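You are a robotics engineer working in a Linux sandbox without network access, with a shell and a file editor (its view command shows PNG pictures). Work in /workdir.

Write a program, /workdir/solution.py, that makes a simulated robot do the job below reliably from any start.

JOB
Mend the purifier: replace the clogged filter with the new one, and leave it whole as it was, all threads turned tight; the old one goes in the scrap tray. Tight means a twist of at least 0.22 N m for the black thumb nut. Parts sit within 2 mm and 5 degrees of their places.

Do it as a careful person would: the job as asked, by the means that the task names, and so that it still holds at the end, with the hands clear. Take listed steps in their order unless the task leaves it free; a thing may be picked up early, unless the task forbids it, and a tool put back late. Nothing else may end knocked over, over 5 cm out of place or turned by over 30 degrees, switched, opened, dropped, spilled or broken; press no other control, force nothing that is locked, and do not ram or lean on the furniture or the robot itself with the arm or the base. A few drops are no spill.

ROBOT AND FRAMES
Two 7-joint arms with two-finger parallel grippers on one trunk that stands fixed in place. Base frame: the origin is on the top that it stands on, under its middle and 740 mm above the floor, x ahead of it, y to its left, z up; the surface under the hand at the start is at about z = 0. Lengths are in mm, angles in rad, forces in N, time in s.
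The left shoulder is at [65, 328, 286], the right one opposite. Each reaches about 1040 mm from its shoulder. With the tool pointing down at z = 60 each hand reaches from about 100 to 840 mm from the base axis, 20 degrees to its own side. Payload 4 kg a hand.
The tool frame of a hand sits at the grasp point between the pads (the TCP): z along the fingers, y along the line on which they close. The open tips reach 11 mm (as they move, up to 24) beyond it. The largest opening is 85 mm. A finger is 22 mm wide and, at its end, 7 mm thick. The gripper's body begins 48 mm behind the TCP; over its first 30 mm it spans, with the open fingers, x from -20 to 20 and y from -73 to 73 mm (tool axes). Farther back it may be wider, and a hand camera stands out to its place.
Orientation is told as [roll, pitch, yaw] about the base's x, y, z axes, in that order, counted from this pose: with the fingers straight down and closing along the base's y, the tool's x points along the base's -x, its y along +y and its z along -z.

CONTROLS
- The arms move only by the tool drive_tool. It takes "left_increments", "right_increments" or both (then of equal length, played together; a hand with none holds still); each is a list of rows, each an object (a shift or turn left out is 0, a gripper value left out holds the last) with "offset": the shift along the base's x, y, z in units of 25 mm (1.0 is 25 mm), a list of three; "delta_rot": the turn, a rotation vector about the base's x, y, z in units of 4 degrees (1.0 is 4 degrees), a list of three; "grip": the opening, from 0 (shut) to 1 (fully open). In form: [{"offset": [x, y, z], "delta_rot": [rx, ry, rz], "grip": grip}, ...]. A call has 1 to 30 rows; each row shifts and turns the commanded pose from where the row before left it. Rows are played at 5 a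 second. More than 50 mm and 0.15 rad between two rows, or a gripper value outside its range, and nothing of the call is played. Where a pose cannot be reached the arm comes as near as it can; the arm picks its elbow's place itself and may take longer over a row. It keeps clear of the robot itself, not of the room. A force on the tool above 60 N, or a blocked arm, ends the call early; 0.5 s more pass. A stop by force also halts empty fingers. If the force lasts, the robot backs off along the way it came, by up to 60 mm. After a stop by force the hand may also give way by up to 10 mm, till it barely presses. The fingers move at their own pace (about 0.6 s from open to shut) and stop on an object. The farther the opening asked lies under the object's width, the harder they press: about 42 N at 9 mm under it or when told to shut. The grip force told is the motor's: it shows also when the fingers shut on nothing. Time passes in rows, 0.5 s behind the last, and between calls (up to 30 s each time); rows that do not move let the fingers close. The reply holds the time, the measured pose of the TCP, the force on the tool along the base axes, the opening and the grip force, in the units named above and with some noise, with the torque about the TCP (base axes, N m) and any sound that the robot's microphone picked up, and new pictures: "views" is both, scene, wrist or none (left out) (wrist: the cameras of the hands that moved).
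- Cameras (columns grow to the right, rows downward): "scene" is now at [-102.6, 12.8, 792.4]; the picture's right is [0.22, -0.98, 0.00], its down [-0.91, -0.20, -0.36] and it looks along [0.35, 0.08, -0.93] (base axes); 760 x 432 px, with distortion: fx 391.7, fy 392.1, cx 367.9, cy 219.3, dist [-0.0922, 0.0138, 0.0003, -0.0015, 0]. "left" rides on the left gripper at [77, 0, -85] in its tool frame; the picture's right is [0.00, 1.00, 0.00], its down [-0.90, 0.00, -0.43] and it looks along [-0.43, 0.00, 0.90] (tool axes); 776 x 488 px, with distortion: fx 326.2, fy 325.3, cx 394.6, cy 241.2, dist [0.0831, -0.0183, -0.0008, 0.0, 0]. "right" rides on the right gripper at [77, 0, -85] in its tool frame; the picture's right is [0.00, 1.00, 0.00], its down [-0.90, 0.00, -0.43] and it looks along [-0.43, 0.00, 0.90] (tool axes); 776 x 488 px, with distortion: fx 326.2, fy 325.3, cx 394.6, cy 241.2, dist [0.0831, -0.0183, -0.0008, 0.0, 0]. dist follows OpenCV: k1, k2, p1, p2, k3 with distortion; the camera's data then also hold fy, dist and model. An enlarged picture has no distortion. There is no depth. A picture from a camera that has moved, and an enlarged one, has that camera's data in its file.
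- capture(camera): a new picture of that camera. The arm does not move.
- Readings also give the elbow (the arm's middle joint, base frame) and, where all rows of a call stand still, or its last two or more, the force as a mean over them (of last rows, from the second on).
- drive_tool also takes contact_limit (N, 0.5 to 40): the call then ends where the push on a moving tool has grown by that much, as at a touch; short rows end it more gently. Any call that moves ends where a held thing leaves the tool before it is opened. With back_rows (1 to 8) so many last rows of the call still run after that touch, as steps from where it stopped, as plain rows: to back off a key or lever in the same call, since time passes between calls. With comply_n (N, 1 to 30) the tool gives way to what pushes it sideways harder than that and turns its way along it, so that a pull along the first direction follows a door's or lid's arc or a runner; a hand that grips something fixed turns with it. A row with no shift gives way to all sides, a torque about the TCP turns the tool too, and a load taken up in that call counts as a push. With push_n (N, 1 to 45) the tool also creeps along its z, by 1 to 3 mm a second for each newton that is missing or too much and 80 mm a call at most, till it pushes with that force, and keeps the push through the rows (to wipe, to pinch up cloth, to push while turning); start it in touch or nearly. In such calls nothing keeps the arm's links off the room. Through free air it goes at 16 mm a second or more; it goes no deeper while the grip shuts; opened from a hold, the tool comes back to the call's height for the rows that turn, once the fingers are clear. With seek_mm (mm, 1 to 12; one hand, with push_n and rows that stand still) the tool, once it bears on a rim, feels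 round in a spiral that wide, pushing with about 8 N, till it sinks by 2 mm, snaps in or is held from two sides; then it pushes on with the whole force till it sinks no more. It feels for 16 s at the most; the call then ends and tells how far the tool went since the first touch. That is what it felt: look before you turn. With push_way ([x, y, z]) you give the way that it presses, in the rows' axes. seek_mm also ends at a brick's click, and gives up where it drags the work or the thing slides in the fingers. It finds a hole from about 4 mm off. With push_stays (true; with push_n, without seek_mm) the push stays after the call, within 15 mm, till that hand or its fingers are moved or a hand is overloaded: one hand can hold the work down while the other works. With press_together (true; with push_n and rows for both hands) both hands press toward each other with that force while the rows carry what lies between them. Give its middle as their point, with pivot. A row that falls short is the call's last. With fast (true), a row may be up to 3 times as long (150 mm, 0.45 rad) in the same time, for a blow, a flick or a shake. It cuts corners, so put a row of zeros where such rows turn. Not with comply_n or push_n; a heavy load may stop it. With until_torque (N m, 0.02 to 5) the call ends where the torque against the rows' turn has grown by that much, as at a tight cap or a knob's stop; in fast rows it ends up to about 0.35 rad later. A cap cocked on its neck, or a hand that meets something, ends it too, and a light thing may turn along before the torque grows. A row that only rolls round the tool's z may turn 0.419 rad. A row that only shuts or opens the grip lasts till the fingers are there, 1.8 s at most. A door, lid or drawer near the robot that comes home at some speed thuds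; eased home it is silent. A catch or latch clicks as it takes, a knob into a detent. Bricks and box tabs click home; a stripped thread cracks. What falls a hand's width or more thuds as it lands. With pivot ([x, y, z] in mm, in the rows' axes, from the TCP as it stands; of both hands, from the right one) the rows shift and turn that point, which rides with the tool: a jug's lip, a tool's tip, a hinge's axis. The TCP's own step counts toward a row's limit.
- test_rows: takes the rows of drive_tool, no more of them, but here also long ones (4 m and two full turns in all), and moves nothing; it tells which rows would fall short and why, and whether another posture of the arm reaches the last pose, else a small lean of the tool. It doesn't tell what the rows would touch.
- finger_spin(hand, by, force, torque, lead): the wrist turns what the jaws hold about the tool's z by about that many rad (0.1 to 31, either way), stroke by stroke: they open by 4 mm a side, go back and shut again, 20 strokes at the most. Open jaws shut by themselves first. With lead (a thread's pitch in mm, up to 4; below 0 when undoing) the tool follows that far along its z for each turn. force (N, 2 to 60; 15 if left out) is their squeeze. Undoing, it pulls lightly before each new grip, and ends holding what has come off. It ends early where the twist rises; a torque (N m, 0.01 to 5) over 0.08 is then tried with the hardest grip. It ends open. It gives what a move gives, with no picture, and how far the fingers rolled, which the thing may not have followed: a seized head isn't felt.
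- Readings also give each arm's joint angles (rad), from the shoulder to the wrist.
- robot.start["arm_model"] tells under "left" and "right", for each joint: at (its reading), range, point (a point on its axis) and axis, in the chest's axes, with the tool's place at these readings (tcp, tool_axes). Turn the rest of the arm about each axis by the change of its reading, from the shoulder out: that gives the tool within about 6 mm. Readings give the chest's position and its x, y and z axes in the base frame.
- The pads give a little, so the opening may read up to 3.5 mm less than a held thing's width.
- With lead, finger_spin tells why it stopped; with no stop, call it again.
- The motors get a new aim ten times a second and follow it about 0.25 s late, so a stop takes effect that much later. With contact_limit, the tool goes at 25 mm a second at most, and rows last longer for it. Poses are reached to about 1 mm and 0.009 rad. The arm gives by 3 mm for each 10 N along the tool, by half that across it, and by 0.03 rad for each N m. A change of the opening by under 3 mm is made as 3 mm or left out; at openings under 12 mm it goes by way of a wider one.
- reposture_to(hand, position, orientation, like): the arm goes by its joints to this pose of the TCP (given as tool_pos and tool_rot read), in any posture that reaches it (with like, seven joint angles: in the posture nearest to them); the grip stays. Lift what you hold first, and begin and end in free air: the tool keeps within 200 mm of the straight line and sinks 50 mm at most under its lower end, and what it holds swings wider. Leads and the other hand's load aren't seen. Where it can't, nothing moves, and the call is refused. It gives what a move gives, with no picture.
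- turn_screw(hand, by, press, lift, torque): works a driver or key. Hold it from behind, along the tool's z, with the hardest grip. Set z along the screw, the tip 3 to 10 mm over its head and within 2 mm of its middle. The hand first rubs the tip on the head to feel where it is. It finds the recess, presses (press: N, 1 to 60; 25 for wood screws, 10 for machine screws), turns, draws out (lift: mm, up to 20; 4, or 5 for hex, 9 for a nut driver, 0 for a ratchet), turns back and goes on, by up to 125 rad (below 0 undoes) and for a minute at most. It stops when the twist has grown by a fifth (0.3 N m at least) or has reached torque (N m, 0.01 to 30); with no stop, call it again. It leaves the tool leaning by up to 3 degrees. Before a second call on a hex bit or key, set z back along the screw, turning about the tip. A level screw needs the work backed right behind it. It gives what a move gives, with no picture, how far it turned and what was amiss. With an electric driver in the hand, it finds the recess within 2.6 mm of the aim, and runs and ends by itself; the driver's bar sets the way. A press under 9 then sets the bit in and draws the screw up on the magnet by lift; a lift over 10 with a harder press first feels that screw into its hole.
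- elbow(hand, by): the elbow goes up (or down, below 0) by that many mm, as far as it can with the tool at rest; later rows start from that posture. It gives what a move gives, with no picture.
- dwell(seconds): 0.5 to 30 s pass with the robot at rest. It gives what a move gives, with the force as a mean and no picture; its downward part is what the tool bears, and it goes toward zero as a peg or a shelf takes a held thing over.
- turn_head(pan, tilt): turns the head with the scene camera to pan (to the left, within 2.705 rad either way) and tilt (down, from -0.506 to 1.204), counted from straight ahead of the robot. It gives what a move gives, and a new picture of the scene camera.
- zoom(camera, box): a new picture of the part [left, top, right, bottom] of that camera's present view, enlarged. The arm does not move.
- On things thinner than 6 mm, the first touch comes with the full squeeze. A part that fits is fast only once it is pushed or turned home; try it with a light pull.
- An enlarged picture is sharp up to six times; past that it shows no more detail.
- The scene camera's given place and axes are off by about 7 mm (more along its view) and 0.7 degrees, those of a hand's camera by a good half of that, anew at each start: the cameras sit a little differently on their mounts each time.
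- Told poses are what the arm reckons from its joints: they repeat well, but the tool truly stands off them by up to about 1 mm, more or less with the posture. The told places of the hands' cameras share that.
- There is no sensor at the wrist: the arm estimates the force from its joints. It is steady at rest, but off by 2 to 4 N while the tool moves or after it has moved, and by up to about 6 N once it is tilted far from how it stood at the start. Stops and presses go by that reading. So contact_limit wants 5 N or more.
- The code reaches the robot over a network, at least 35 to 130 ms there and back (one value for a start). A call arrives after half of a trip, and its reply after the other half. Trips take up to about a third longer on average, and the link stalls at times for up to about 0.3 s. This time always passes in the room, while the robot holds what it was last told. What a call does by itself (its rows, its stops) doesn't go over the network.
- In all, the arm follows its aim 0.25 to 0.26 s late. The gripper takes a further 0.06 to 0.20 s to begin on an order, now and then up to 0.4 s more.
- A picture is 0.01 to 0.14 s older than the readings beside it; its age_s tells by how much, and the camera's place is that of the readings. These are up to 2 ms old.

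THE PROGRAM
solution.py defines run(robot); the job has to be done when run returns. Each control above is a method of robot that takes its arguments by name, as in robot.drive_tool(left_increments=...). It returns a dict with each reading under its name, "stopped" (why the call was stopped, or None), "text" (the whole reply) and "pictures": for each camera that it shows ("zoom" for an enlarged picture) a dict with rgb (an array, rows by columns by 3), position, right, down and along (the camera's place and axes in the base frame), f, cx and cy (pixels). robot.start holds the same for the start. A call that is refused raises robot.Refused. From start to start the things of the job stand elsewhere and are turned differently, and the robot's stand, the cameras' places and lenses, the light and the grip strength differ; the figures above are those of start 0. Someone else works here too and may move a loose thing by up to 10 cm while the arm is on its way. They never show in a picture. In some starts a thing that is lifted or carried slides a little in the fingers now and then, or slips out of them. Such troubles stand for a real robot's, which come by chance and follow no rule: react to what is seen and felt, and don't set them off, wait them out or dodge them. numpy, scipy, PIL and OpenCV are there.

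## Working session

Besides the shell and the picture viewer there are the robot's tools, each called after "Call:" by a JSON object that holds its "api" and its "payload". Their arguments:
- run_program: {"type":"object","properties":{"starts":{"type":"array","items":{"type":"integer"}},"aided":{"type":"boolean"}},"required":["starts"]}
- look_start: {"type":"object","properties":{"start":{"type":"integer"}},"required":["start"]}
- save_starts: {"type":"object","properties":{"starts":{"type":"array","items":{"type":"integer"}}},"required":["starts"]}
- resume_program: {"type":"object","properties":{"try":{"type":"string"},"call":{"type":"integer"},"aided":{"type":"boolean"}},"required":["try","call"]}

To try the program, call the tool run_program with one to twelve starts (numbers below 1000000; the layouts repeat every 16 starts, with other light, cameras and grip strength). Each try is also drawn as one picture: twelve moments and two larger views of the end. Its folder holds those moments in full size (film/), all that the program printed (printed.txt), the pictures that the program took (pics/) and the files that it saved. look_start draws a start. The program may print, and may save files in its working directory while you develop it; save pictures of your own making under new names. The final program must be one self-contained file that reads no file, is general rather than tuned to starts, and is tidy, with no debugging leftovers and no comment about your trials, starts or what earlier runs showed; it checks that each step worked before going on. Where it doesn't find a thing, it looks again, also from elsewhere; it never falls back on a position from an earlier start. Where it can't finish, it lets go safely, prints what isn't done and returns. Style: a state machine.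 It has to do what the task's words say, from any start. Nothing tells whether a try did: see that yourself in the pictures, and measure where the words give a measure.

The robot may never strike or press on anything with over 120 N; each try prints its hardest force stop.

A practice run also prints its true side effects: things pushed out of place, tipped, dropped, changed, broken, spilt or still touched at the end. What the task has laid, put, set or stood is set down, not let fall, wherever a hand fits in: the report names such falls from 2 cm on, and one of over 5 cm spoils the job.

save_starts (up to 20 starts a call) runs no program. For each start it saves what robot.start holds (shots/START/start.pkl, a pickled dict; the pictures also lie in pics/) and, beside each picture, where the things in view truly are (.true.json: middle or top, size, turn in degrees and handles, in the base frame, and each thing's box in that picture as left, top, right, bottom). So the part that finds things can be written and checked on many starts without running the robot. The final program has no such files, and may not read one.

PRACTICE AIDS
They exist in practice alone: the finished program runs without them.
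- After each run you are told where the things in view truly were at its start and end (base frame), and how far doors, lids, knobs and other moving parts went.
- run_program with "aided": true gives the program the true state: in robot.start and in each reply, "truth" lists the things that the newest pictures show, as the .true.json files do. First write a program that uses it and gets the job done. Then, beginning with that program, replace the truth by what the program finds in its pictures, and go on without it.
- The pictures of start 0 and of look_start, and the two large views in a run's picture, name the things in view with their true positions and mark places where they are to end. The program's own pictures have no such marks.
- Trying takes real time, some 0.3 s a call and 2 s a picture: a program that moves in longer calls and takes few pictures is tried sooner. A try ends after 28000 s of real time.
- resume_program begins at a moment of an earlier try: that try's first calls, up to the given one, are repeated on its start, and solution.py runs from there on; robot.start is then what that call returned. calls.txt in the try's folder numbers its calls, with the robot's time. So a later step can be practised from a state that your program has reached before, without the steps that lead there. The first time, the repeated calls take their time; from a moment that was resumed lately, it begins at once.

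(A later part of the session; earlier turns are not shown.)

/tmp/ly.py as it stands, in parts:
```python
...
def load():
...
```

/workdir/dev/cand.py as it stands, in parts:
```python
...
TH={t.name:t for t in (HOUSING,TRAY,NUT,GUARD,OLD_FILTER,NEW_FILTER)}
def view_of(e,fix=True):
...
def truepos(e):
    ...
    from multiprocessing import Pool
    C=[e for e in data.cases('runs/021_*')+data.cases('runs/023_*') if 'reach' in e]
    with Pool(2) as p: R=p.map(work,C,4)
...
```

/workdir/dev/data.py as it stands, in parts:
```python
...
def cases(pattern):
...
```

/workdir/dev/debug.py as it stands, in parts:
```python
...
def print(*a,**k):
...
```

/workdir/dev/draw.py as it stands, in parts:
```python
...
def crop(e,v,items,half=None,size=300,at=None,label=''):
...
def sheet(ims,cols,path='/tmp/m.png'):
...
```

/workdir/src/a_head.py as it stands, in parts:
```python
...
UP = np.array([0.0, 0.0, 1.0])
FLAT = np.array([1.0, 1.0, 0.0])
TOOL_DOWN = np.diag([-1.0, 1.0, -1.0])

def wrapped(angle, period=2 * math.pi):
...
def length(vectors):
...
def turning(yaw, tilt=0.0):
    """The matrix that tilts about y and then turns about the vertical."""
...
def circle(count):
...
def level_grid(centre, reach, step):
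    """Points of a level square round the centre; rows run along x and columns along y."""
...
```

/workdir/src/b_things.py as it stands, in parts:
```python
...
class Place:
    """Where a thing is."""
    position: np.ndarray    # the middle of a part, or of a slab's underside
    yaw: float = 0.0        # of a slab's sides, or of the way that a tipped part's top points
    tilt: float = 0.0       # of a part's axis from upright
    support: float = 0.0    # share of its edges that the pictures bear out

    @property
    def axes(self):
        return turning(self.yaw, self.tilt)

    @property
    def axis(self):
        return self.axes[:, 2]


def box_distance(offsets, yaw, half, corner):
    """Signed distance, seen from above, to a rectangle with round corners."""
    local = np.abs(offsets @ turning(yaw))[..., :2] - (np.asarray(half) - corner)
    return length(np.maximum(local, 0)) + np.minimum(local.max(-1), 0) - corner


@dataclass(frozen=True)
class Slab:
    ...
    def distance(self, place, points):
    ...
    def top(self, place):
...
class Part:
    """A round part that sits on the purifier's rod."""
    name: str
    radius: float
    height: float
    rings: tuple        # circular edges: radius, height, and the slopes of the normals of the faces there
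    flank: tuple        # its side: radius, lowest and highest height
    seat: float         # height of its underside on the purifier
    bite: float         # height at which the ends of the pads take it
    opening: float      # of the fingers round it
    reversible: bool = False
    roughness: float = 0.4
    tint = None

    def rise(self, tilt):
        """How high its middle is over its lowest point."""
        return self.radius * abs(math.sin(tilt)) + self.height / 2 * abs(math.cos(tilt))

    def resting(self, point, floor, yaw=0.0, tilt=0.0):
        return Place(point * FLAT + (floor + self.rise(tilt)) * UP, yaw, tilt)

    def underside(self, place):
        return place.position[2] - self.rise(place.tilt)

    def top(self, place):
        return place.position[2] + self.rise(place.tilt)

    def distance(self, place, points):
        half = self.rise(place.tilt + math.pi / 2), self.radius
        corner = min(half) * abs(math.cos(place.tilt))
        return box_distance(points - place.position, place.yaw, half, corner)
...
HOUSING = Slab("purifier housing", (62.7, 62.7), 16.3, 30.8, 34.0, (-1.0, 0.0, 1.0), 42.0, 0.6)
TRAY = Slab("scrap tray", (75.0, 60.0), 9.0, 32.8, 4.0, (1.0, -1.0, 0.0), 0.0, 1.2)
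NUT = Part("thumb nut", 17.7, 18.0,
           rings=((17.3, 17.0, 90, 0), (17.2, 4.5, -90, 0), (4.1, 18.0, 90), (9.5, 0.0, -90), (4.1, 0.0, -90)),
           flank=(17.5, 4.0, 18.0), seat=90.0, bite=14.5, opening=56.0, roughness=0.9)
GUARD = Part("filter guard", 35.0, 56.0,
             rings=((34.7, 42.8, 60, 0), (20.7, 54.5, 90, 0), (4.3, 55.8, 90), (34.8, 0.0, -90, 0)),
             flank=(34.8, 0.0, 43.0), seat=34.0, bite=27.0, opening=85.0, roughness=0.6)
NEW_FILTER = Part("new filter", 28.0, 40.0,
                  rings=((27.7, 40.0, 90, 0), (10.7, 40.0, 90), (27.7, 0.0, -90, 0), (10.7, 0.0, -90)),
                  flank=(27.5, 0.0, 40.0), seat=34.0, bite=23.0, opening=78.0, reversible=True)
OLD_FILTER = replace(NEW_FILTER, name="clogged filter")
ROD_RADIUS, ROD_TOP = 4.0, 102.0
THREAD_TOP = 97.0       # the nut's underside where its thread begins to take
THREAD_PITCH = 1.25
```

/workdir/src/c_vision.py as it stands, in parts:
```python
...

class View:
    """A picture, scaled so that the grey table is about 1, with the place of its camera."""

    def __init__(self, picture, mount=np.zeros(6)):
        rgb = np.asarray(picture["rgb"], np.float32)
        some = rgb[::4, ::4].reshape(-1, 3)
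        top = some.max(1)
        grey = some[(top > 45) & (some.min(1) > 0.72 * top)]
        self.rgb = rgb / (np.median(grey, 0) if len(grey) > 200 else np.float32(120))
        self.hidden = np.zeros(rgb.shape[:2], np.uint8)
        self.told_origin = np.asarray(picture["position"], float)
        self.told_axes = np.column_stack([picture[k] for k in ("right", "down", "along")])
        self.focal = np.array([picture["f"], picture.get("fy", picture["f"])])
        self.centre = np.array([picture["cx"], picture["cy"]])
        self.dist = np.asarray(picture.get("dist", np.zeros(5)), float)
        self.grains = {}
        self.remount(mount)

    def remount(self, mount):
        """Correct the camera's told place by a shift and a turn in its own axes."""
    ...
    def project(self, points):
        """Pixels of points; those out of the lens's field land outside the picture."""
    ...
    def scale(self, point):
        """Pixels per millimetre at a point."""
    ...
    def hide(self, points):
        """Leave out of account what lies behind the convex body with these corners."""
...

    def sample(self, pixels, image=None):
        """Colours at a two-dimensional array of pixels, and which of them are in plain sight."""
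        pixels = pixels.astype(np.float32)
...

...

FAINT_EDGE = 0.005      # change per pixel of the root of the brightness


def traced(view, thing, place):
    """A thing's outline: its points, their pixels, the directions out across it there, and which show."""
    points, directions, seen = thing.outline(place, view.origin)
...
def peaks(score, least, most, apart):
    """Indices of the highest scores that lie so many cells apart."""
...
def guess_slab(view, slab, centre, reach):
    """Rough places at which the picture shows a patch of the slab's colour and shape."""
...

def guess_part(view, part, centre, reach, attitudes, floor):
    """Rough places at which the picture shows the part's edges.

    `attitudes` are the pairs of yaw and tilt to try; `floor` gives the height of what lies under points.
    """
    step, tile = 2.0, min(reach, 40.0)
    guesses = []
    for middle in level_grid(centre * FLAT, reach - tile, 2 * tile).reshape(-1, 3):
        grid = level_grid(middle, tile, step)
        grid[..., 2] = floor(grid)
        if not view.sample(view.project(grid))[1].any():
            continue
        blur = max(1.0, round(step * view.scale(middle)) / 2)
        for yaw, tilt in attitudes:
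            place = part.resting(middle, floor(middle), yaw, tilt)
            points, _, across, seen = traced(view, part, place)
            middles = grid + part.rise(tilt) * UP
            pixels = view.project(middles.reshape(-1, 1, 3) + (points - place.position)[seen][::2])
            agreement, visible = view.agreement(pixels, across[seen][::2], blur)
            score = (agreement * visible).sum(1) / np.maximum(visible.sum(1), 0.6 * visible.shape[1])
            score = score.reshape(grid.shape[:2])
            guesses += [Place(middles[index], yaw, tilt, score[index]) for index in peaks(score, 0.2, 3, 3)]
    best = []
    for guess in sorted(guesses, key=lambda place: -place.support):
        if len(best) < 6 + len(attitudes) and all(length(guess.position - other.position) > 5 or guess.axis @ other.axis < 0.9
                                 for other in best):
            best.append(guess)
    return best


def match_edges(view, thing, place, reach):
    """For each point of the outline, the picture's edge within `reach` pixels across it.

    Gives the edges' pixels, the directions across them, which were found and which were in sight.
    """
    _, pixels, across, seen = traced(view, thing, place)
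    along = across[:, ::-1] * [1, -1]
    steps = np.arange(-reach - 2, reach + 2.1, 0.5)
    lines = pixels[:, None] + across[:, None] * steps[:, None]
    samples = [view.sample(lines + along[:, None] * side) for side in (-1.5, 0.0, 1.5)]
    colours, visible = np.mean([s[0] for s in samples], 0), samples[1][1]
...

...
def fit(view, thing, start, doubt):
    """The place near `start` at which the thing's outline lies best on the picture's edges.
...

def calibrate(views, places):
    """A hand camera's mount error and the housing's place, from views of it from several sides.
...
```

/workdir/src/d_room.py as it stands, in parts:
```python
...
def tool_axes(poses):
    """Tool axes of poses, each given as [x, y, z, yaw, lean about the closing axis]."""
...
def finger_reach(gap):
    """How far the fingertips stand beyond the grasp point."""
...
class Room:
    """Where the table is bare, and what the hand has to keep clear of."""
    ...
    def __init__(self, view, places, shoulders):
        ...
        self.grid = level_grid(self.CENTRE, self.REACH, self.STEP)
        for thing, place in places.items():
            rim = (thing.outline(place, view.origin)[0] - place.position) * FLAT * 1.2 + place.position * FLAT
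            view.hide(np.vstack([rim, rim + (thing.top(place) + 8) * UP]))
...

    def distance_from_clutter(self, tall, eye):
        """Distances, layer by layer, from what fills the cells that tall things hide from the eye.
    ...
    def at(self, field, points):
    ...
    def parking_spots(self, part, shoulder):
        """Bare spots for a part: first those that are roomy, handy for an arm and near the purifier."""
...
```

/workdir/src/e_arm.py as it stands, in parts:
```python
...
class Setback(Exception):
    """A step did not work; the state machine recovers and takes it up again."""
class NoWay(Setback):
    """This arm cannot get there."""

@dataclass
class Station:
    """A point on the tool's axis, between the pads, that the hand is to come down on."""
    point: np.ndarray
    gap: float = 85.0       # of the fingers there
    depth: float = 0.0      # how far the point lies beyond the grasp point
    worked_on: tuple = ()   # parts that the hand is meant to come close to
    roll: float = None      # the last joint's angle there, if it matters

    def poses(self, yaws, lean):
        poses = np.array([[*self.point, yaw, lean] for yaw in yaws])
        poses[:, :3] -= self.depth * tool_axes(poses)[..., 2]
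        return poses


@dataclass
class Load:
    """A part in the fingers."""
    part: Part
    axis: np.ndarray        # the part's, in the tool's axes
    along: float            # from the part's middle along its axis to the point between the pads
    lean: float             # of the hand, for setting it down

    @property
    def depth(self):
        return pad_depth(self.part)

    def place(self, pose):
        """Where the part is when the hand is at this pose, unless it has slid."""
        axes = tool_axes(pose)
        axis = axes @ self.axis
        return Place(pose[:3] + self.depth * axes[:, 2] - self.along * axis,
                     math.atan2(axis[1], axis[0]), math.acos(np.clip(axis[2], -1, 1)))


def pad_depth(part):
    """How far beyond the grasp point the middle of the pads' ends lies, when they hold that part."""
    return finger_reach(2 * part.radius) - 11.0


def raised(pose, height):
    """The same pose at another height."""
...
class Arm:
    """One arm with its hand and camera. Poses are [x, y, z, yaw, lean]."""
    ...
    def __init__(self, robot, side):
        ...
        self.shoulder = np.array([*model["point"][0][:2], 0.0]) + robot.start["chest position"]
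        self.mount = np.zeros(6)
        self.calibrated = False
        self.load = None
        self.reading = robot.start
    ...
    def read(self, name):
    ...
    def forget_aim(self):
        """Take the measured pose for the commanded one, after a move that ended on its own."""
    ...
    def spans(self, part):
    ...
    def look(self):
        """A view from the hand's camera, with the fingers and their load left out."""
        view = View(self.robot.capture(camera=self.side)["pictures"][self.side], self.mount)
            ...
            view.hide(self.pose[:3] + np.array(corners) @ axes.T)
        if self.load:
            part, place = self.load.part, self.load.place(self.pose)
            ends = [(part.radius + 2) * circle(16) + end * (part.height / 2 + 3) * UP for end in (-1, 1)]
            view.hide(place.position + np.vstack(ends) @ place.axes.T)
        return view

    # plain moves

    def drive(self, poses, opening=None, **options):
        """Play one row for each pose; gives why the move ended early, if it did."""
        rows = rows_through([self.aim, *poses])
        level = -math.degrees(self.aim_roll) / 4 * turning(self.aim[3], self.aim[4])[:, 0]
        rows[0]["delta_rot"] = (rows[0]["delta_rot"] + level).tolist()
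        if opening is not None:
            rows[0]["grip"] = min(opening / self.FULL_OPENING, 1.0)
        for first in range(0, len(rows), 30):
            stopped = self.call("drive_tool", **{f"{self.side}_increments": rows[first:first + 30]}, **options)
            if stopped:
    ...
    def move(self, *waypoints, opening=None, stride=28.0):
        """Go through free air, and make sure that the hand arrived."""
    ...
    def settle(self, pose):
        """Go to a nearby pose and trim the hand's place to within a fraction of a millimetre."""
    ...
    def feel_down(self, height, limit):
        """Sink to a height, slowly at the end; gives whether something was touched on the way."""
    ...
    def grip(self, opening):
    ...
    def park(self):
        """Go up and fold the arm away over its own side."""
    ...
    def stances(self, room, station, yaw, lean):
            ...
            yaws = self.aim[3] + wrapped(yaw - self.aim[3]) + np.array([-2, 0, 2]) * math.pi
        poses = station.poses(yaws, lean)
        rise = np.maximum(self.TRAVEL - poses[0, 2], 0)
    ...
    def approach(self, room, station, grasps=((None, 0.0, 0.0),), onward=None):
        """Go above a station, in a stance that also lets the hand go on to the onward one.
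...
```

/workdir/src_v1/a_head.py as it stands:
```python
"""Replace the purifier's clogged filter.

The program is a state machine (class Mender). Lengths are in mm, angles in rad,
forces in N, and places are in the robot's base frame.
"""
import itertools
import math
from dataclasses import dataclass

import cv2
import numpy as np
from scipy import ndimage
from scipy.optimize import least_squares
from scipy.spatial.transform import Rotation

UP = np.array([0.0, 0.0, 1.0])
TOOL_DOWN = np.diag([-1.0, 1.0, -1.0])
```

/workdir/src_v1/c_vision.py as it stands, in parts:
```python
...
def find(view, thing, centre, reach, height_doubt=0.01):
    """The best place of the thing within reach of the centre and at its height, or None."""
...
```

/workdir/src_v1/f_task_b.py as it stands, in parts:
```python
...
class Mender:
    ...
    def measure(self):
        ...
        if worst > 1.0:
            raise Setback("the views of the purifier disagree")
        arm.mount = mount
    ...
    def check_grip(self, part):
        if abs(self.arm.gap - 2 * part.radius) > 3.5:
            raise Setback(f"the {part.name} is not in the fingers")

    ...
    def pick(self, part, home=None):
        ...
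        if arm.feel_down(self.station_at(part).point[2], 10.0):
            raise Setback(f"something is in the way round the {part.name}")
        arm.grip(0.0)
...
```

```bash
cd /workdir && python - <<'EOF'
s=open('src/b_things.py').read()
s=s.replace('''    opening: float      # of the fingers round it
    reversible: bool = False
    roughness: float = 0.4
    tint = None
''','''    opening: float      # of the fingers round it
    roughness: float    # how far the real outline strays from this shape
    shade: tuple        # bounds of its brightness against what lies round it
    warmth: tuple = (-0.2, 0.2)     # bounds of how much redder than blue it is
    reversible: bool = False
    tint = None

    @property
    def attitudes(self):
        """Pairs of yaw and tilt in which it can come to rest."""
        ends = 1 if self.reversible else 2
        return ([(0.0, end * math.pi) for end in range(ends)]
                + [(step * math.pi / 12, LYING) for step in range(12 * ends)])
''')
a=s.index('NUT = Part(');b=s.index('ROD_RADIUS')
s=s[:a]+'''NUT = Part("thumb nut", 17.7, 18.0,
           rings=((17.3, 17.0, 90, 0), (17.2, 4.5, -90, 0), (4.1, 18.0, 90), (9.5, 0.0, -90), (4.1, 0.0, -90)),
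           flank=(17.5, 4.0, 18.0), seat=90.0, bite=14.5, opening=56.0, roughness=0.9, shade=(0.0, 0.62))
GUARD = Part("filter guard", 35.0, 56.0,
             rings=((34.7, 42.8, 60, 0), (20.7, 54.5, 90, 0), (4.3, 55.8, 90), (34.8, 0.0, -90, 0)),
             flank=(34.8, 0.0, 43.0), seat=34.0, bite=27.0, opening=85.0, roughness=0.6, shade=(0.4, 9.0))
NEW_FILTER = Part("new filter", 28.0, 40.0,
                  rings=((27.7, 40.0, 90, 0), (10.7, 40.0, 90), (27.7, 0.0, -90, 0), (10.7, 0.0, -90)),
                  flank=(27.5, 0.0, 40.0), seat=34.0, bite=23.0, opening=78.0, roughness=0.4, shade=(0.5, 9.0),
                  reversible=True)
OLD_FILTER = replace(NEW_FILTER, name="clogged filter", shade=(0.0, 9.0), warmth=(0.2, 1.0))
'''+s[b:]
open('src/b_things.py','w').write(s)
s=open('src/a_head.py').read()
s=s.replace("TOOL_DOWN =","LYING = math.pi / 2     # the tilt of a part that lies on its side\nTOOL_DOWN =")
open('src/a_head.py','w').write(s)

s=open('src/c_vision.py').read()
s=s.replace('''    def __init__(self, picture, mount=np.zeros(6)):''','''    def __init__(self, picture, mount=None):''')
s=s.replace('''        self.remount(mount)

''','''        self.height_doubt = 8.0 if mount is None else 0.4
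        self.remount(np.zeros(6) if mount is None else mount)

''')
s=s.replace('''    def sample(self''','''    def hide_part(self, part, place, margin=3.0):
        ends = [(part.radius + margin) * circle(16) + end * (part.height / 2 + margin) * UP for end in (-1, 1)]
        self.hide(place.position + np.vstack(ends) @ place.axes.T)

    def colour(self, pixels):
        """The middling colour at a two-dimensional array of pixels."""
        colours, visible = self.sample(pixels)
        return np.median(colours[visible | ~visible.any()], 0)

    def sample(self''')
a=s.index('def guess_part(');b=s.index('def match_edges(')
s=s[:a]+'''def guess_part(view, part, centre, reach, attitudes, floor):
    """Rough places at which the picture shows the part's edges and colour.

    `attitudes` are the pairs of yaw and tilt to try; `floor` gives the height of what lies under points.
    """
    step, tile = 2.0, min(reach, 40.0)
    for middle in level_grid(centre * FLAT, reach - tile, 2 * tile).reshape(-1, 3):
        grid = level_grid(middle, tile, step)
        grid[..., 2] = floor(grid)
        if view.scale(middle) < 0.35 or not view.sample(view.project(grid + part.height * UP))[1].any():
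            continue
        blur = max(1.0, round(step * view.scale(middle)) / 2)
        guesses = []
        for yaw, tilt in attitudes:
            place = part.resting(middle, floor(middle), yaw, tilt)
            points, _, across, seen = traced(view, part, place)
            middles = grid + part.rise(tilt) * UP
            pixels = view.project(middles.reshape(-1, 1, 3) + (points - place.position)[seen][::2])
            agreement, visible = view.agreement(pixels, across[seen][::2], blur)
            score = (agreement * visible).sum(1) / np.maximum(visible.sum(1), 0.6 * visible.shape[1])
            score = score.reshape(grid.shape[:2])
            guesses += [Place(middles[index], yaw, tilt, score[index]) for index in peaks(score, 0.25, 3, 3)]
        guesses.sort(key=lambda guess: -guess.support)
        likely = (guess for guess in guesses if has_colour_of(view, part, guess))
        yield from itertools.islice(likely, 2 + len(attitudes) // 2)


def warmth(colour):
    return (colour[0] - colour[2]) / (colour.max() + 0.1)


def has_colour_of(view, part, place):
    """Whether the colours at a place are the part's own, not those of a print or of another part."""
    rim = cv2.convexHull(traced(view, part, place)[1].astype(np.float32))[:, 0]
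    middle = rim.mean(0)
    body = view.colour(middle + np.multiply.outer([0.55, 0.7, 0.8], rim - middle))
    around = view.colour(middle + np.multiply.outer([1.3, 1.6], rim - middle))
    if part.underside(place) < 15 and warmth(around) < -0.25:
        return False
    return (part.warmth[0] < warmth(body) < part.warmth[1]
            and part.shade[0] * around.mean() < body.mean() < part.shade[1] * around.mean())


def right_way_round(view, part, place):
    """False for a nut that is taken to be upright but shows its brass boss, or the other way round."""
    if part is not NUT or place.lying:
        return True
    brass = warmth(view.colour(view.project(place.position + 9 * UP + 6.8 * circle(24)[None]))) > 0.22
    return brass != place.upright


'''+s[b:]
s=s.replace('''def calibrate(''','''def find(view, thing, centre, reach, attitudes=None, floor=None):
    """The places near the centre at which the picture shows a thing, the likeliest first."""
    if thing.tint:
        guesses = guess_slab(view, thing, centre, reach)
    else:
        guesses = guess_part(view, thing, centre, reach, attitudes, floor)
    places = []
    for guess in guesses:
        yaw_doubt = 0.3 if thing.tint or guess.lying else 1e-3
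        place = fit(view, thing, guess, np.array([8.0, 8.0, view.height_doubt, yaw_doubt, 1e-3]))
        sight = place.position - view.origin
        place.position = view.origin + sight * (guess.position - view.origin)[2] / sight[2]
        place.tilt = guess.tilt
        if place.support >= LEAST_SUPPORT and (thing.tint or right_way_round(view, thing, place)):
            places.append(place)
    return sorted(places, key=lambda place: length(place.position - centre) / 2000 - place.support)


def calibrate(''')
s=s.replace('''FAINT_EDGE = 0.005      # change per pixel of the root of the brightness


''','')
s=s.replace('''class View:''','''FAINT_EDGE = 0.005      # change per pixel of the root of the brightness
LEAST_SUPPORT = 0.55    # share of a thing's outline that has to lie on edges of the picture


class View:''')
open('src/c_vision.py','w').write(s)
s=open('src/b_things.py').read()
s=s.replace('''        return self.axes[:, 2]
''','''        return self.axes[:, 2]

    @property
    def upright(self):
        return self.axis[2] > 0.7

    @property
    def lying(self):
        return abs(self.axis[2]) <= 0.7
''')
open('src/b_things.py','w').write(s)
EOF
cat > /tmp/f.py <<'EOF'
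import sys; sys.path.insert(0,'/workdir/dev')
from draw import *
from multiprocessing import Pool
def w(e):
    th=TH[e['thing']]; v=view_of(e); sc='scene' in e['png']; v.height_doubt=8 if sc or not e['mount'].any() else 0.4
    t0=time.time(); Q=find(v,th,e['centre'],e['reach'],[(0,0)],lambda p:e['centre'][2]+0*p[...,2]); t=truepos(e)
    return th.name,sc,e['png'][5:],[(round(float(length((p.position-t)[:2])),1),round(float(p.support),2)) for p in Q],time.time()-t0
if __name__=='__main__':
    C=[e for e in pickle.load(open('/tmp/cands.pkl','rb')) if e['truth'] and (e['thing']!='purifier housing' or 'scene' in e['png'])]
    with Pool(2) as p: R=p.map(w,C)
    from collections import defaultdict
    S=defaultdict(list)
    for n,sc,png,Q,dt in R:
        if not Q or Q[0][0]>(20 if sc else 3): print('BAD',n,png,Q[:3]); continue
        S[n,sc].append([*Q[0],max([q[1] for q in Q if q[0]>25],default=0),dt])
    for k,v in S.items(): print(k,len(v),np.min(v,0).round(2),np.median(v,0).round(2),np.max(v,0).round(2))
EOF
python /tmp/f.py
```

```text
BAD new filter 023_start1/pics/009_scene.png [(21.4, 0.86), (21.4, 0.86), (21.3, 0.86)]
BAD new filter 023_start2/pics/009_scene.png [(20.9, 0.73), (20.9, 0.73), (21.1, 0.71)]
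BAD scrap tray 023_start9/pics/089_right.png [(3.6, 1.0)]
('purifier housing', True) 19 [4.6  0.84 0.   0.18] [8.6  1.   0.   0.42] [17.2   1.    0.71  0.47]
('new filter', True) 16 [3.5  0.69 0.   1.15] [7.8  0.88 0.   1.9 ] [15.3   1.    0.    2.42]
('thumb nut', False) 34 [0.2  0.63 0.   0.2 ] [0.8  0.83 0.   0.32] [2.   0.95 0.   0.56]
('filter guard', False) 30 [0.1  0.59 0.   0.24] [0.65 0.78 0.   0.41] [1.5  0.91 0.55 1.  ]
('scrap tray', False) 15 [0.3  0.79 0.   0.2 ] [1.   1.   0.   0.25] [2.3  1.   0.65 0.31]
('new filter', False) 29 [0.1  0.84 0.   0.37] [1.1  0.91 0.   0.53] [1.6  1.   0.57 0.97]
```

```bash
cd /workdir && python - <<'EOF'
s=open('src/e_arm.py').read()
a=s.index('@dataclass\nclass Station');b=s.index('def raised(')
s=s[:a]+'''@dataclass
class Station:
    """A point on which a spot of the hand, or of its load, is to come down."""
    point: np.ndarray
    spot: tuple = (0.0, 0.0, 0.0)   # in the tool's axes
    gap: float = 85.0               # of the fingers there
    worked_on: tuple = ()           # things that the hand is meant to come close to
    roll: float = None              # the last joint's angle there, if it matters

    def pose(self, yaw, lean):
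        """The hand's pose there, or one for each of several yaws."""
        poses = np.stack(np.broadcast_arrays(*self.point, yaw, lean), -1)
        poses[..., :3] -= tool_axes(poses) @ self.spot
        return poses


@dataclass
class Load:
    """A part in the fingers."""
    part: Part
    middle: np.ndarray      # in the tool's axes
    slant: float            # the lean of the hand at which it is upright
    tilt: float             # at which it is to be set down

    @property
    def lean(self):
        """Of the hand, for setting it down."""
        return self.slant + self.tilt

    def place(self, pose):
        """Where it is when the hand is at this pose."""
        return Place(pose[:3] + tool_axes(pose) @ self.middle, pose[3], pose[4] - self.slant)


def pad_spot(part):
    """The point midway between the ends of the pads, in the tool's axes, when they hold that part."""
    return 0.0, 0.0, finger_reach(2 * part.radius) - 11.0


'''+s[b:]
s=s.replace('''        self.mount = np.zeros(6)
        self.calibrated = False
''','''        self.mount = None       # the error of its camera's told place, once that is measured
''')
a=s.index('        if self.load:\n            part, place');b=s.index('    # plain moves')
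s=s[:a]+'''        if self.load:
            self.check_load(view)
            view.hide_part(self.load.part, self.load.place(self.pose))
        return view

    def check_load(self, view):
        """See whether the load has slid or turned in the fingers, and if so take that into account."""
        load, held = self.load, self.load.place(self.pose)
        starts = [replace(held, position=held.position - slide * UP) for slide in (0, 4, 8, 12)]
        seen = max((fit(view, load.part, start, np.array([2.0, 2.0, 3.0, 1e-3, 0.08])) for start in starts),
                   key=lambda place: place.support)
        strayed = length(seen.position - held.position) > 2.5 or abs(seen.tilt - held.tilt) > 0.08
        if self.mount is not None and seen.support > LEAST_SUPPORT and strayed:
            load.middle = (seen.position - self.pose[:3]) @ tool_axes(self.pose) * [1, 0, 1]
            load.slant = self.pose[4] - seen.tilt

'''+s[b:]
s=s.replace('"""A view from the hand\'s camera, with the fingers and their load left out."""','"""A view from the hand\'s camera, with the fingers and their load left out of account."""')
s=s.replace("poses = station.poses(yaws, lean)","poses = station.pose(yaws, lean)")
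open('src/e_arm.py','w').write(s)
EOF
cat > src/f_bench.py <<'EOF'


# ---------------------------------------------------------------- keeping track of things

class Bench:
    """What is known of where the job's things are."""

    def __init__(self):
        self.places = {}                        # a thing that is lost or in the fingers has none
        self.stack = [OLD_FILTER, GUARD, NUT]   # what sits on the rod, from below

    def off_rod(self, points):
        return length((points - self.places[HOUSING].position) * FLAT)

    def note(self, thing, place):
        if thing is HOUSING:
            self.places.update({part: part.resting(place.position, part.seat) for part in self.stack})
        elif isinstance(thing, Part) and thing not in self.stack and place.upright:
            if self.off_rod(place.position) < 9:
                self.stack.append(thing)
        self.places[thing] = place

    def forget(self, part):
        self.places.pop(part, None)
        if part in self.stack:
            self.stack.remove(part)

    def floor(self, part, points):
        """The height at which the part would rest over each point."""
        heights = np.zeros(points.shape[:-1])
        for slab in (TRAY, HOUSING):
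            if slab in self.places:
                heights = np.where(slab.distance(self.places[slab], points) < 0, slab.floor, heights)
        return np.where(self.off_rod(points) < 9, THREAD_TOP, heights) if part is NUT else heights

    def lies_in(self, part, slab):
        return slab.distance(self.places[slab], self.places[part].position) < 0

    def sightings(self, view, thing, centre, reach, attitudes=None):
        """The places near the centre at which a view shows a thing, leaving out those of other parts."""
        if thing.tint:
            return find(view, thing, centre, reach)
        places = find(view, thing, centre, reach, attitudes or thing.attitudes,
                      lambda points: self.floor(thing, points))
        others = [(part, place) for part, place in self.places.items()
                  if isinstance(part, Part) and part is not thing]
        return [place for place in places
                if (place.upright and self.off_rod(place.position) < 9 and (thing in self.stack or thing is NUT
                                                                            or self.takes(thing)))
                or all(part.distance(other, place.position) > 0 for part, other in others)]

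    def takes(self, part):
        """Whether the part could go down over what is on the rod."""
        return all(other.radius < part.radius and other is not NUT for other in self.stack)

    def observe(self, view, thing):
        """Find a thing in a view near where it was thought to be; gives how far off it is."""
        before = self.places[thing]
        for reach in (16.0, 130.0):
            places = self.sightings(view, thing, before.position, reach, [(before.yaw, before.tilt)])
            if places and (reach > 16 or length(places[0].position - before.position) < reach):
                break
        if not places:
            raise Missing(thing)
        way = length((places[0].position - before.position) * FLAT)
        if thing in self.stack and self.off_rod(places[0].position) > 9:
            self.observe(view, HOUSING)
        elif way > 4 or places[0].support > 0.75 or thing is not HOUSING:
            self.note(thing, places[0])
        return way

    def nut_height(self, view):
        """How high the nut's underside is on the rod; None if the view does not show it there."""
        starts = [NUT.resting(self.places[HOUSING].position, height) for height in (90, 94, 98, 102)]
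        seen = max((fit(view, NUT, start, np.array([0.3, 0.3, 4.0, 1e-3, 1e-3])) for start in starts),
                   key=lambda place: place.support)
        there = seen.support > LEAST_SUPPORT and has_colour_of(view, NUT, seen)
        return NUT.underside(seen) if there else None
EOF
rm -f src/f_task.py; cat > /tmp/held.py <<'EOF'
import sys; sys.path.insert(0,'/workdir/dev')
from draw import *
from collections import defaultdict
C=[e for e in data.cases('runs/023_*') if e.get('held') and e['truth']]
S=defaultdict(list); ims=[]
for e in C:
    th=TH[e['thing']]; v=view_of(e); t=truepos(e); j=json.load(open(e['png'][:-4]+'.json'))
    d=np.array(j['right']); yaw=math.atan2(-d[0],d[1])
    held=Place(np.append(e['centre'][:2],t[2]),yaw,0.0)
    for off in (0,7):
        starts=[replace(held,position=held.position+(off-s)*UP) for s in (0,4,8,12)]
        p=max((fit(v,th,s,np.array([2,2,3,1e-3,0.08])) for s in starts),key=lambda p:p.support)
        S[th.name,off].append([*((p.position-held.position)@turning(yaw)),math.degrees(p.tilt),p.support])
    if len(S[th.name,0]) in (1,5): ims.append(crop(e,v,[(th,p,(0,0,255))]))
np.set_printoptions(precision=2,suppress=True,linewidth=150)
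for k,v in S.items(): print(k,len(v),'\n  med',np.median(v,0),'sd',np.std(v,0),'\n  min',np.min(v,0),'max',np.max(v,0))
sheet(ims,4)
EOF
python /tmp/held.py
```

```text
('thumb nut', 0) 19 
  med [ 0.6   0.02 -2.12  0.85  0.81] sd [0.54 0.29 0.95 0.49 0.07] 
  min [-0.71 -0.72 -2.88  0.37  0.64] max [1.33 0.69 0.29 2.19 0.91]
('thumb nut', 7) 19 
  med [ 0.85  0.02 -2.57  0.75  0.8 ] sd [0.63 0.28 1.11 0.53 0.07] 
  min [-0.75 -0.73 -3.22  0.25  0.64] max [1.55 0.69 0.92 2.12 0.91]
('filter guard', 0) 18 
  med [ 0.    0.13 -0.57 -0.24  0.78] sd [0.64 0.41 0.39 0.56 0.06] 
  min [-0.76 -0.81 -1.21 -2.05  0.72] max [1.54 0.74 0.1  0.03 0.92]
('filter guard', 7) 18 
  med [ 0.03  0.15 -0.48 -0.27  0.81] sd [0.66 0.42 0.39 0.64 0.07] 
  min [-0.74 -0.82 -1.29 -2.03  0.64] max [ 1.63  0.75  0.14 -0.12  0.92]
('clogged filter', 0) 10 
  med [ 0.06  0.19 -0.8  -0.23  0.92] sd [0.45 0.31 0.37 0.49 0.06] 
  min [-0.57 -0.39 -1.63 -1.8   0.8 ] max [ 1.02  0.63 -0.23 -0.03  1.  ]
('clogged filter', 7) 10 
  med [-0.03  0.18 -0.78 -0.24  0.93] sd [0.36 0.31 0.28 0.13 0.05] 
  min [-0.56 -0.39 -1.33 -0.48  0.81] max [ 0.58  0.63 -0.25 -0.03  1.  ]
('new filter', 0) 7 
  med [-0.15  0.02 -1.21 -0.45  0.82] sd [0.93 0.41 0.63 0.88 0.03] 
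  min [-1.45 -0.8  -2.08 -2.03  0.79] max [ 1.64  0.55 -0.03  0.7   0.88]
('new filter', 7) 7 
  med [ 0.26  0.   -1.38 -1.22  0.82] sd [0.73 0.43 0.48 0.65 0.03] 
  min [-0.63 -0.81 -2.12 -2.04  0.77] max [ 1.68  0.58 -0.62 -0.12  0.88]
```

View /tmp/m.png

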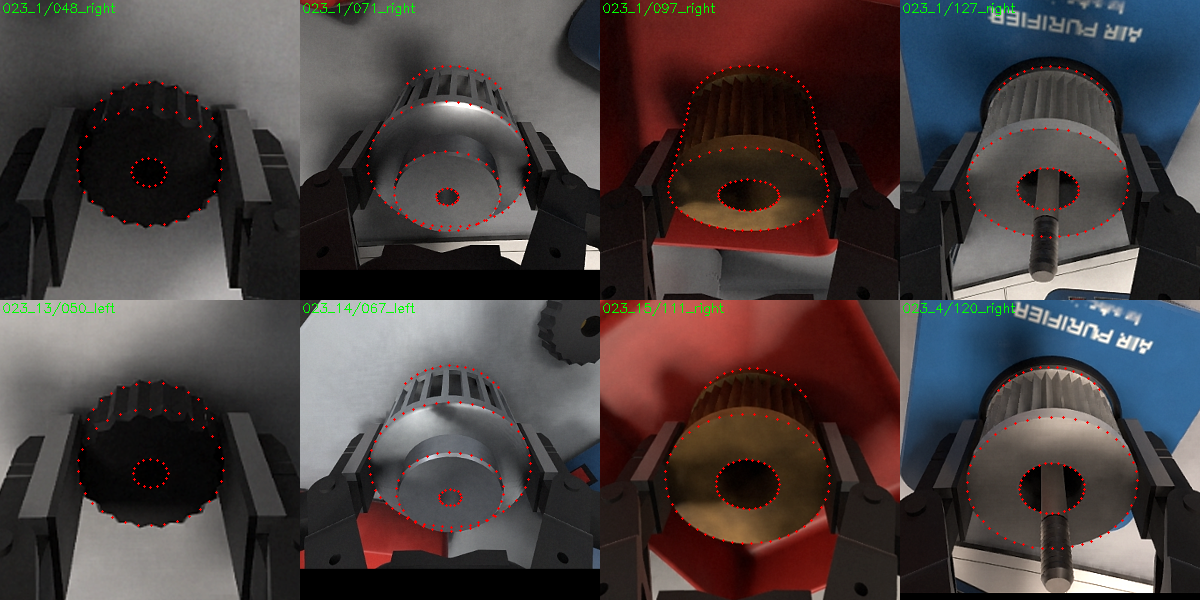

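```bash
cd /workdir && python - <<'EOF'
s=open('src/f_bench.py').read()
a=s.index('        others = [(part');b=s.index('    def observe(')
s=s[:a]+'''        rivals = [part for part in PARTS if part is not thing and part in self.places
                  and not (part in self.stack and (thing is NUT or thing.radius > part.radius))]
        return [place for place in places
                if all(part.distance(self.places[part], place.position) > 0 for part in rivals)]

'''+s[b:]
s=s.replace('''class Bench:''','''class Missing(Setback):
    """A thing is not where it was thought to be."""

    def __init__(self, thing):
        super().__init__(f"the {thing.name} is not in sight")
        self.thing = thing


class Bench:''')
s=s.replace("elif isinstance(thing, Part) and thing not in self.stack and place.upright:\n            if self.off_rod(place.position) < 9:\n                self.stack.append(thing)","elif thing in PARTS and thing not in self.stack and place.upright and self.off_rod(place.position) < 9:\n            self.stack.append(thing)")
open('src/f_bench.py','w').write(s)
s=open('src/b_things.py').read()
s=s.replace("rings=((17.3, 17.0, 90, 0), (17.2, 4.5, -90, 0)","rings=((17.0, 17.3, 90, 0), (17.1, 4.5, -90, 0)")
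s=s.replace("ROD_RADIUS, ROD_TOP =","PARTS = (NUT, GUARD, OLD_FILTER, NEW_FILTER)\nASSEMBLY = [NEW_FILTER, GUARD, NUT]     # what is to sit on the rod, from below\nROD_RADIUS, ROD_TOP =")
open('src/b_things.py','w').write(s)
s=open('src/d_room.py').read()
s=s.replace('''    def distance_from_clutter(''','''    def shift(self, offset):
        self.grid = self.grid + offset

    def distance_from_clutter(''')
s=s.replace("        for thing, place in places.items():\n            rim =","        for thing, place in places.items():\n            rim =")
s+='''
    def lookouts(self, start):
        """Points from above which all of the bare table can be seen, the nearest first."""
        points = self.grid[20::45, 20::45].reshape(-1, 3)
        points = points[self.at(self.bare_depth, points) > -60]
        return sorted(points, key=lambda point: length(point - start * FLAT))
'''
open('src/d_room.py','w').write(s)
EOF
cat > src/g_worker.py <<'EOF'


# ---------------------------------------------------------------- handling things

class Worker:
    """Finds, takes and puts the parts, with one arm at a time."""

    LEANS = (0.0, 0.18, -0.18, 0.35, -0.35, 0.5, 0.65, 0.8)
    TIPPING_LEANS = (-0.72, -0.55, -0.33)   # from which a quarter turn keeps the hand off the table

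    def __init__(self, robot):
        self.robot = robot
        self.arms = [Arm(robot, side) for side in ("left", "right")]    # the main one first
        self.arm = self.arms[0]
        self.bench = Bench()
        self.places = self.bench.places
        self.room = None
        self.scene_offset = np.zeros(3)     # what the scene camera's told place is off by
        self.shifted = set()                # pairs of an arm and a part that it has moved to get at it

    # looking

    def scene(self, pan=0.0, tilt=1.204):
        view = View(self.robot.turn_head(pan=pan, tilt=tilt)["pictures"]["scene"])
        view.origin = view.origin + self.scene_offset
        return view

    def map_room(self):
        """With both arms out of the way, find the things in the scene and map the table round them."""
        for arm in self.arms:
            arm.park()
        self.places.clear()
        for pan, tilt in ((0.0, 1.204), (0.5, 1.15), (-0.5, 1.15), (0.0, 0.95)):
            view = self.scene(pan, tilt)
            for thing in (HOUSING, TRAY, NEW_FILTER):
                if thing not in self.places and (thing is HOUSING or HOUSING in self.places):
                    for place in self.bench.sightings(view, thing, Room.CENTRE, 380, [(0.0, 0.0)])[:1]:
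                        self.bench.note(thing, place)
            if all(thing in self.places for thing in (HOUSING, TRAY, NEW_FILTER)):
                break
        if HOUSING not in self.places:
            raise Setback(f"the {HOUSING.name} is not in sight")
        self.room = Room(self.scene() if pan or tilt < 1.2 else view, self.places,
                         [arm.shoulder for arm in self.arms])
        self.arms.sort(key=lambda arm: arm.shoulder[1] * self.places[HOUSING].position[1])
        self.arm = self.arms[0]

    def measure(self):
        """Learn how the hand's camera sits, and just where the purifier is, by views from several sides."""
        arm, views, places = self.arm, [], []
        for roll, height in ((-1.7, 240.0), (-1.7, 170.0), (0.0, 200.0), (1.7, 170.0), (1.7, 240.0)):
            middle = self.places[HOUSING].position
            arm.approach(self.room, Station(middle + height * UP, roll=roll), self.grasps(self.LEANS[:6]))
            views.append(arm.look())
            found = find(views[-1], HOUSING, middle, 130)
            if not found:
                raise Missing(HOUSING)
            place = fit(views[-1], HOUSING, found[0], np.array([8.0, 8.0, 8.0, 0.3, 1e-3]))
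            if places:
                place.yaw = places[0].yaw + wrapped(place.yaw - places[0].yaw, math.pi / 2)
            places.append(place)
            if length(found[0].position - middle) > 30:
                self.bench.note(HOUSING, found[0])
        mount, place, worst = calibrate(views, places)
        if worst > 1.0:
            raise Setback("the views of the purifier disagree")
        offset = place.position - self.places[HOUSING].position
        if all(each.mount is None for each in self.arms) and length(offset) < 30:
            self.scene_offset = offset
            self.room.shift(offset)
            for other in self.places.values():
                other.position = other.position + offset
        arm.mount = mount
        self.bench.note(HOUSING, place)

    def observe(self, thing):
        """Look at a thing from where the hand is; gives how far it is from where it was thought to be."""
        return self.bench.observe(self.arm.look(), thing)

    def search_views(self):
        """Views of more and more of the table, each with the middle and reach of what it covers."""
        arm = self.arm
        start = arm.aim[:3].copy()
        yield arm.look(), start, 200.0
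        arm.park()
        yield self.scene(), Room.CENTRE, 440.0
        for point in self.room.lookouts(start):
            try:
                arm.approach(self.room, Station(point + 230 * UP), self.grasps(self.LEANS[:4]))
            except NoWay:
                continue
            yield arm.look(), point, 200.0

    def search(self, thing):
        """Look for a thing till a close view bears it out."""
        arm, tried = self.arm, []
        for view, centre, reach in self.search_views():
            places = [place for place in self.bench.sightings(view, thing, centre, reach)
                      if self.room.at(self.room.clutter_distance, place.position[None]) > 0]
            for place in places[:6]:
                if any(length(place.position - point) < 25 for point in tried):
                    continue
                tried.append(place.position)
                try:
                    arm.approach(self.room, Station(place.position * FLAT + Arm.TRAVEL * UP), self.grasps(self.LEANS))
                except NoWay:
                    continue
                close = self.bench.sightings(arm.look(), thing, place.position, 40.0)
                if close and close[0].support > LEAST_SUPPORT + 0.05:
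                    self.bench.note(thing, close[0])
                    return
        raise NoWay(f"the {self.arm.side} hand has not found the {thing.name}")

    def change_hands(self):
        self.arm.park()
        self.arm = self.arms[self.arm is self.arms[0]]
        if self.arm.mount is None:
            with contextlib.suppress(NoWay):
                self.measure()

    # taking

    @staticmethod
    def grasps(leans, yaws=(None,)):
        """Grasps in which the hand keeps its lean."""
        return [(yaw, lean, lean) for yaw in yaws for lean in leans]

    def tipping_grasps(self, place):
        """Grasps from which a quarter turn of the hand brings a part nearer to upright."""
        ahead, behind = (place.yaw, place.yaw + math.pi) if place.lying else (None, None)
        return ([(ahead, lean + LYING, lean) for lean in self.TIPPING_LEANS]
                + [(behind, lean, lean + LYING) for lean in self.TIPPING_LEANS])

    def station_at(self, part, place, leaning=False):
        """Where the pads take a part at a place. The corners of leaning pads reach lower."""
        along = max(part.bite, 18.0 if leaning else 0.0) - part.height / 2
        point = place.position + along * place.axis * (1 if place.upright or place.lying else -1)
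        on_rod = self.bench.off_rod(point) < 9
        return Station(point, pad_spot(part), part.opening, (part, HOUSING, *self.bench.stack) if on_rod else (part,))

    def close_in(self, thing, approach):
        """Go above a thing, and again if it turns out to have moved; gives what `approach` gave."""
        for _ in range(4):
            chosen = approach()
            if self.observe(thing) < 12:
                return chosen
        raise Setback(f"the {thing.name} does not stay put")

    def take(self, part, grasps, onward=None):
        """Pick up a part, in a stance from which the hand can go on to the onward station."""
        arm = self.arm
        later = self.close_in(part, lambda: arm.approach(
            self.room, self.station_at(part, self.places[part]), grasps, onward))
        for close in (False, True):
            place, (yaw, lean) = self.places[part], arm.aim[3:]
            yaw += wrapped(place.yaw - yaw, math.pi) if place.lying else 0.0
            station = self.station_at(part, place, max(abs(lean), abs(later)) > 0.1 or not place.upright)
            pose = station.pose(yaw, lean)
            arm.settle(raised(pose, pose[2] + part.top(place) + 22 - station.point[2]))
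            if not close and self.observe(part) > 8:
                raise Setback(f"the {part.name} has moved")
        if arm.feel_down(pose[2], 10.0):
            raise Setback(f"something is in the way round the {part.name}")
        self.lift(part, place, later)

    def lift(self, part, place, later):
        """Shut the fingers on a part and raise it; `later` is the hand's lean for setting it down."""
        arm = self.arm
        arm.grip(0.0)
        if not arm.spans(part):
            raise Setback(f"the {part.name} is not in the fingers")
        pose = arm.pose
        slant = pose[4] - place.tilt * (-1 if place.lying and math.cos(place.yaw - pose[3]) < 0 else 1)
        middle = (place.position - pose[:3]) @ tool_axes(pose) * [1, 0, 1]
        arm.load = Load(part, middle, slant, round((later - slant) / LYING) * LYING)
        self.bench.forget(part)
        arm.rise()

    # putting

    def station_for_load(self, point, floor, worked_on=()):
        load = self.arm.load
        middle = load.part.resting(point, floor, tilt=load.tilt).position
        return Station(middle, load.middle, load.part.opening, worked_on)

    def load_height(self):
        load = self.arm.load
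        return load.part.underside(load.place(self.arm.pose))

    def lower(self, floor, limit=7.0):
        """Sink till the load rests; gives how far above the floor that is."""
        arm = self.arm
        if not arm.feel_down(arm.aim[2] - (self.load_height() - floor) - 8, limit):
            arm.look()
            if not arm.feel_down(arm.aim[2] - 12, limit):
                raise Setback(f"nothing bears the {arm.load.part.name}")
        return self.load_height() - floor

    def release(self):
        """Let go of the resting load and go up; gives the part."""
        arm, load = self.arm, self.arm.load
        place = load.place(arm.pose)
        floor = self.bench.floor(load.part, place.position)
        self.bench.note(load.part, load.part.resting(place.position, floor, place.yaw, load.tilt))
        arm.load = None
        arm.grip(min(load.part.opening, 2 * load.part.radius + 16))
        arm.rise()
        return load.part

    def set_aside(self):
        """Put the load down on a free spot of the table."""
        arm = self.arm
        for spot in itertools.islice(self.room.parking_spots(arm.load.part, self.arms[0].shoulder), 12):
            try:
                arm.approach(self.room, self.station_for_load(spot, 0.0), self.grasps([arm.load.lean]))
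            except NoWay:
                continue
            arm.look()
            arm.move(self.station_for_load(spot, 30.0).pose(arm.aim[3], arm.load.lean))
            if self.lower(0.0) < 8:
                self.observe(self.release())
                return
            arm.rise()
        arm.load.tilt = round((arm.aim[4] - arm.load.slant) / LYING) * LYING
        raise NoWay(f"no room for the {arm.load.part.name}")

    def shift(self, part):
        """Move a part to a free spot, as it stands or lies."""
        place = self.places[part]
        self.take(part, self.grasps(self.LEANS, (place.yaw, place.yaw + math.pi) if place.lying else (None,)))
        self.set_aside()

    def take_or_shift(self, part, grasps, onward=None):
        """Take a part; where it is awkward to get at, only move it to a handier spot."""
        try:
            if self.arm.mount is None:
                raise NoWay(f"the {self.arm.side} hand cannot get to the purifier")
            self.take(part, grasps, onward)
        except NoWay:
            if (self.arm, part) in self.shifted:
                raise
            self.shift(part)
            self.shifted.add((self.arm, part))

    def fetch(self, part, home):
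        """Get a part into the fingers, upright and in a grasp that serves for putting it on its home."""
        arm = self.arm
        for _ in range(8):
            if arm.load and arm.load.part is part and arm.load.tilt == 0:
                return
            if arm.load:
                self.set_aside()
            elif not self.places[part].upright:
                self.take_or_shift(part, self.tipping_grasps(self.places[part]))
                if arm.load:
                    self.set_aside()
            else:
                floor = THREAD_TOP if part is NUT else home.floor
                onward = self.station_at(part, part.resting(self.places[home].position, floor))
                self.take_or_shift(part, self.grasps(self.LEANS), onward)
        raise Setback(f"the {part.name} does not come upright")

    def bring(self, part, home, floor, clear):
        """Carry a part to where its underside hangs at the height `clear` over the middle of its home."""
        arm = self.arm
        self.fetch(part, home)
        worked_on = (HOUSING, *self.bench.stack) if home is HOUSING else ()
        self.close_in(home, lambda: arm.approach(
            self.room, self.station_for_load(self.places[home].position, floor, worked_on),
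            self.grasps([arm.load.lean])))
        arm.settle(self.station_for_load(self.places[home].position, clear).pose(arm.aim[3], arm.load.lean))

    def put_on_rod(self, part):
        """Put a part down over the rod, and see that it is there."""
        arm = self.arm
        floor = THREAD_TOP if part is NUT else part.seat
        self.bring(part, HOUSING, floor, ROD_TOP + 16)
        if self.lower(floor) > 2.5 and self.lower(floor, 11.0) > 2.5:
            arm.drive([arm.aim] * 2, push_n=10.0, push_way=[0, 0, -1], seek_mm=5.0)
            arm.forget_aim()
            arm.look()
            if self.load_height() - floor > 3.0 and self.lower(floor) > 3.0:
                raise Setback(f"the {part.name} does not go down over the rod")
        self.release()
        view = arm.look()
        self.bench.observe(view, HOUSING)
        self.bench.observe(view, part)

    def straddle_nut(self):
        """Bring the open fingers round the nut on the rod, with the hand straight and free to roll."""
        def station():
            seat = NUT.resting(self.places[HOUSING].position, NUT.seat + 2.5)
            return replace(self.station_at(NUT, seat), roll=0.0)

        arm = self.arm
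        if arm.mount is None:
            raise NoWay(f"the {arm.side} hand cannot get to the purifier")
        self.close_in(HOUSING, lambda: arm.approach(self.room, station()))
        pose = station().pose(arm.aim[3], 0.0)
        arm.settle(raised(pose, pose[2] + 26))
        if arm.feel_down(pose[2], 10.0):
            raise Setback("something is in the way round the nut")
        return pose
EOF
cat > src/h_task.py <<'EOF'


# ---------------------------------------------------------------- the job

class State(Enum):
    SURVEY = "find the purifier"
    UNDO_NUT = "undo the thumb nut"
    LIFT_GUARD = "take the guard off"
    SCRAP_OLD_FILTER = "put the clogged filter in the scrap tray"
    FIT_NEW_FILTER = "put the new filter on"
    FIT_GUARD = "put the guard back"
    FIT_NUT = "put the thumb nut back"
    RUN_NUT_DOWN = "run the thumb nut down its thread"
    TIGHTEN = "turn the thumb nut tight"
    WITHDRAW = "take the hand clear"
    DONE = "done"
    RECOVER = "recover from a setback"
    SEARCH = "find what is missing"
    GIVE_UP = "let go safely"


class Mender(Worker):
    """The state machine. Each state is a method of its name, which gives the next state."""

    PATIENCE = 7        # setbacks at any one step
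    TWIST = 0.36        # N m, with a margin over the 0.22 that the job asks

    def __init__(self, robot):
        super().__init__(robot)
        self.setback = None
        self.setbacks = Counter()
        self.scrapped = self.nut_down = self.nut_tight = False

    def run(self):
        state = State.SURVEY
        while state is not State.DONE:
            try:
                state = getattr(self, state.name.lower())()
            except (Setback, self.robot.Refused) as setback:
                print(f"Setback while trying to {state.value}: {setback}")
                self.setback = setback
                self.setbacks[state] += 1
                state = State.RECOVER if self.setbacks[state] < self.PATIENCE else State.GIVE_UP

    def due(self):
        """The step of the job that the facts call for."""
        stack = self.bench.stack
        if all(arm.mount is None for arm in self.arms):
            return State.SURVEY
        if stack != ASSEMBLY[:len(stack)]:
            return {NUT: State.UNDO_NUT, GUARD: State.LIFT_GUARD}.get(stack[-1], State.SCRAP_OLD_FILTER)
        if not self.scrapped:
            return State.SCRAP_OLD_FILTER
        if stack != ASSEMBLY:
            return (State.FIT_NEW_FILTER, State.FIT_GUARD, State.FIT_NUT)[len(stack)]
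        return State.WITHDRAW if self.nut_tight else State.TIGHTEN if self.nut_down else State.RUN_NUT_DOWN

    def missing(self):
        held = self.arm.load and self.arm.load.part
        return [thing for thing in (HOUSING, *PARTS, TRAY) if thing not in self.places and thing is not held]

    # the steps of the job

    def survey(self):
        if self.room is None:
            self.map_room()
        self.measure()
        return State.SEARCH_ if False else self.due()
EOF
```

```text
(no output)
```

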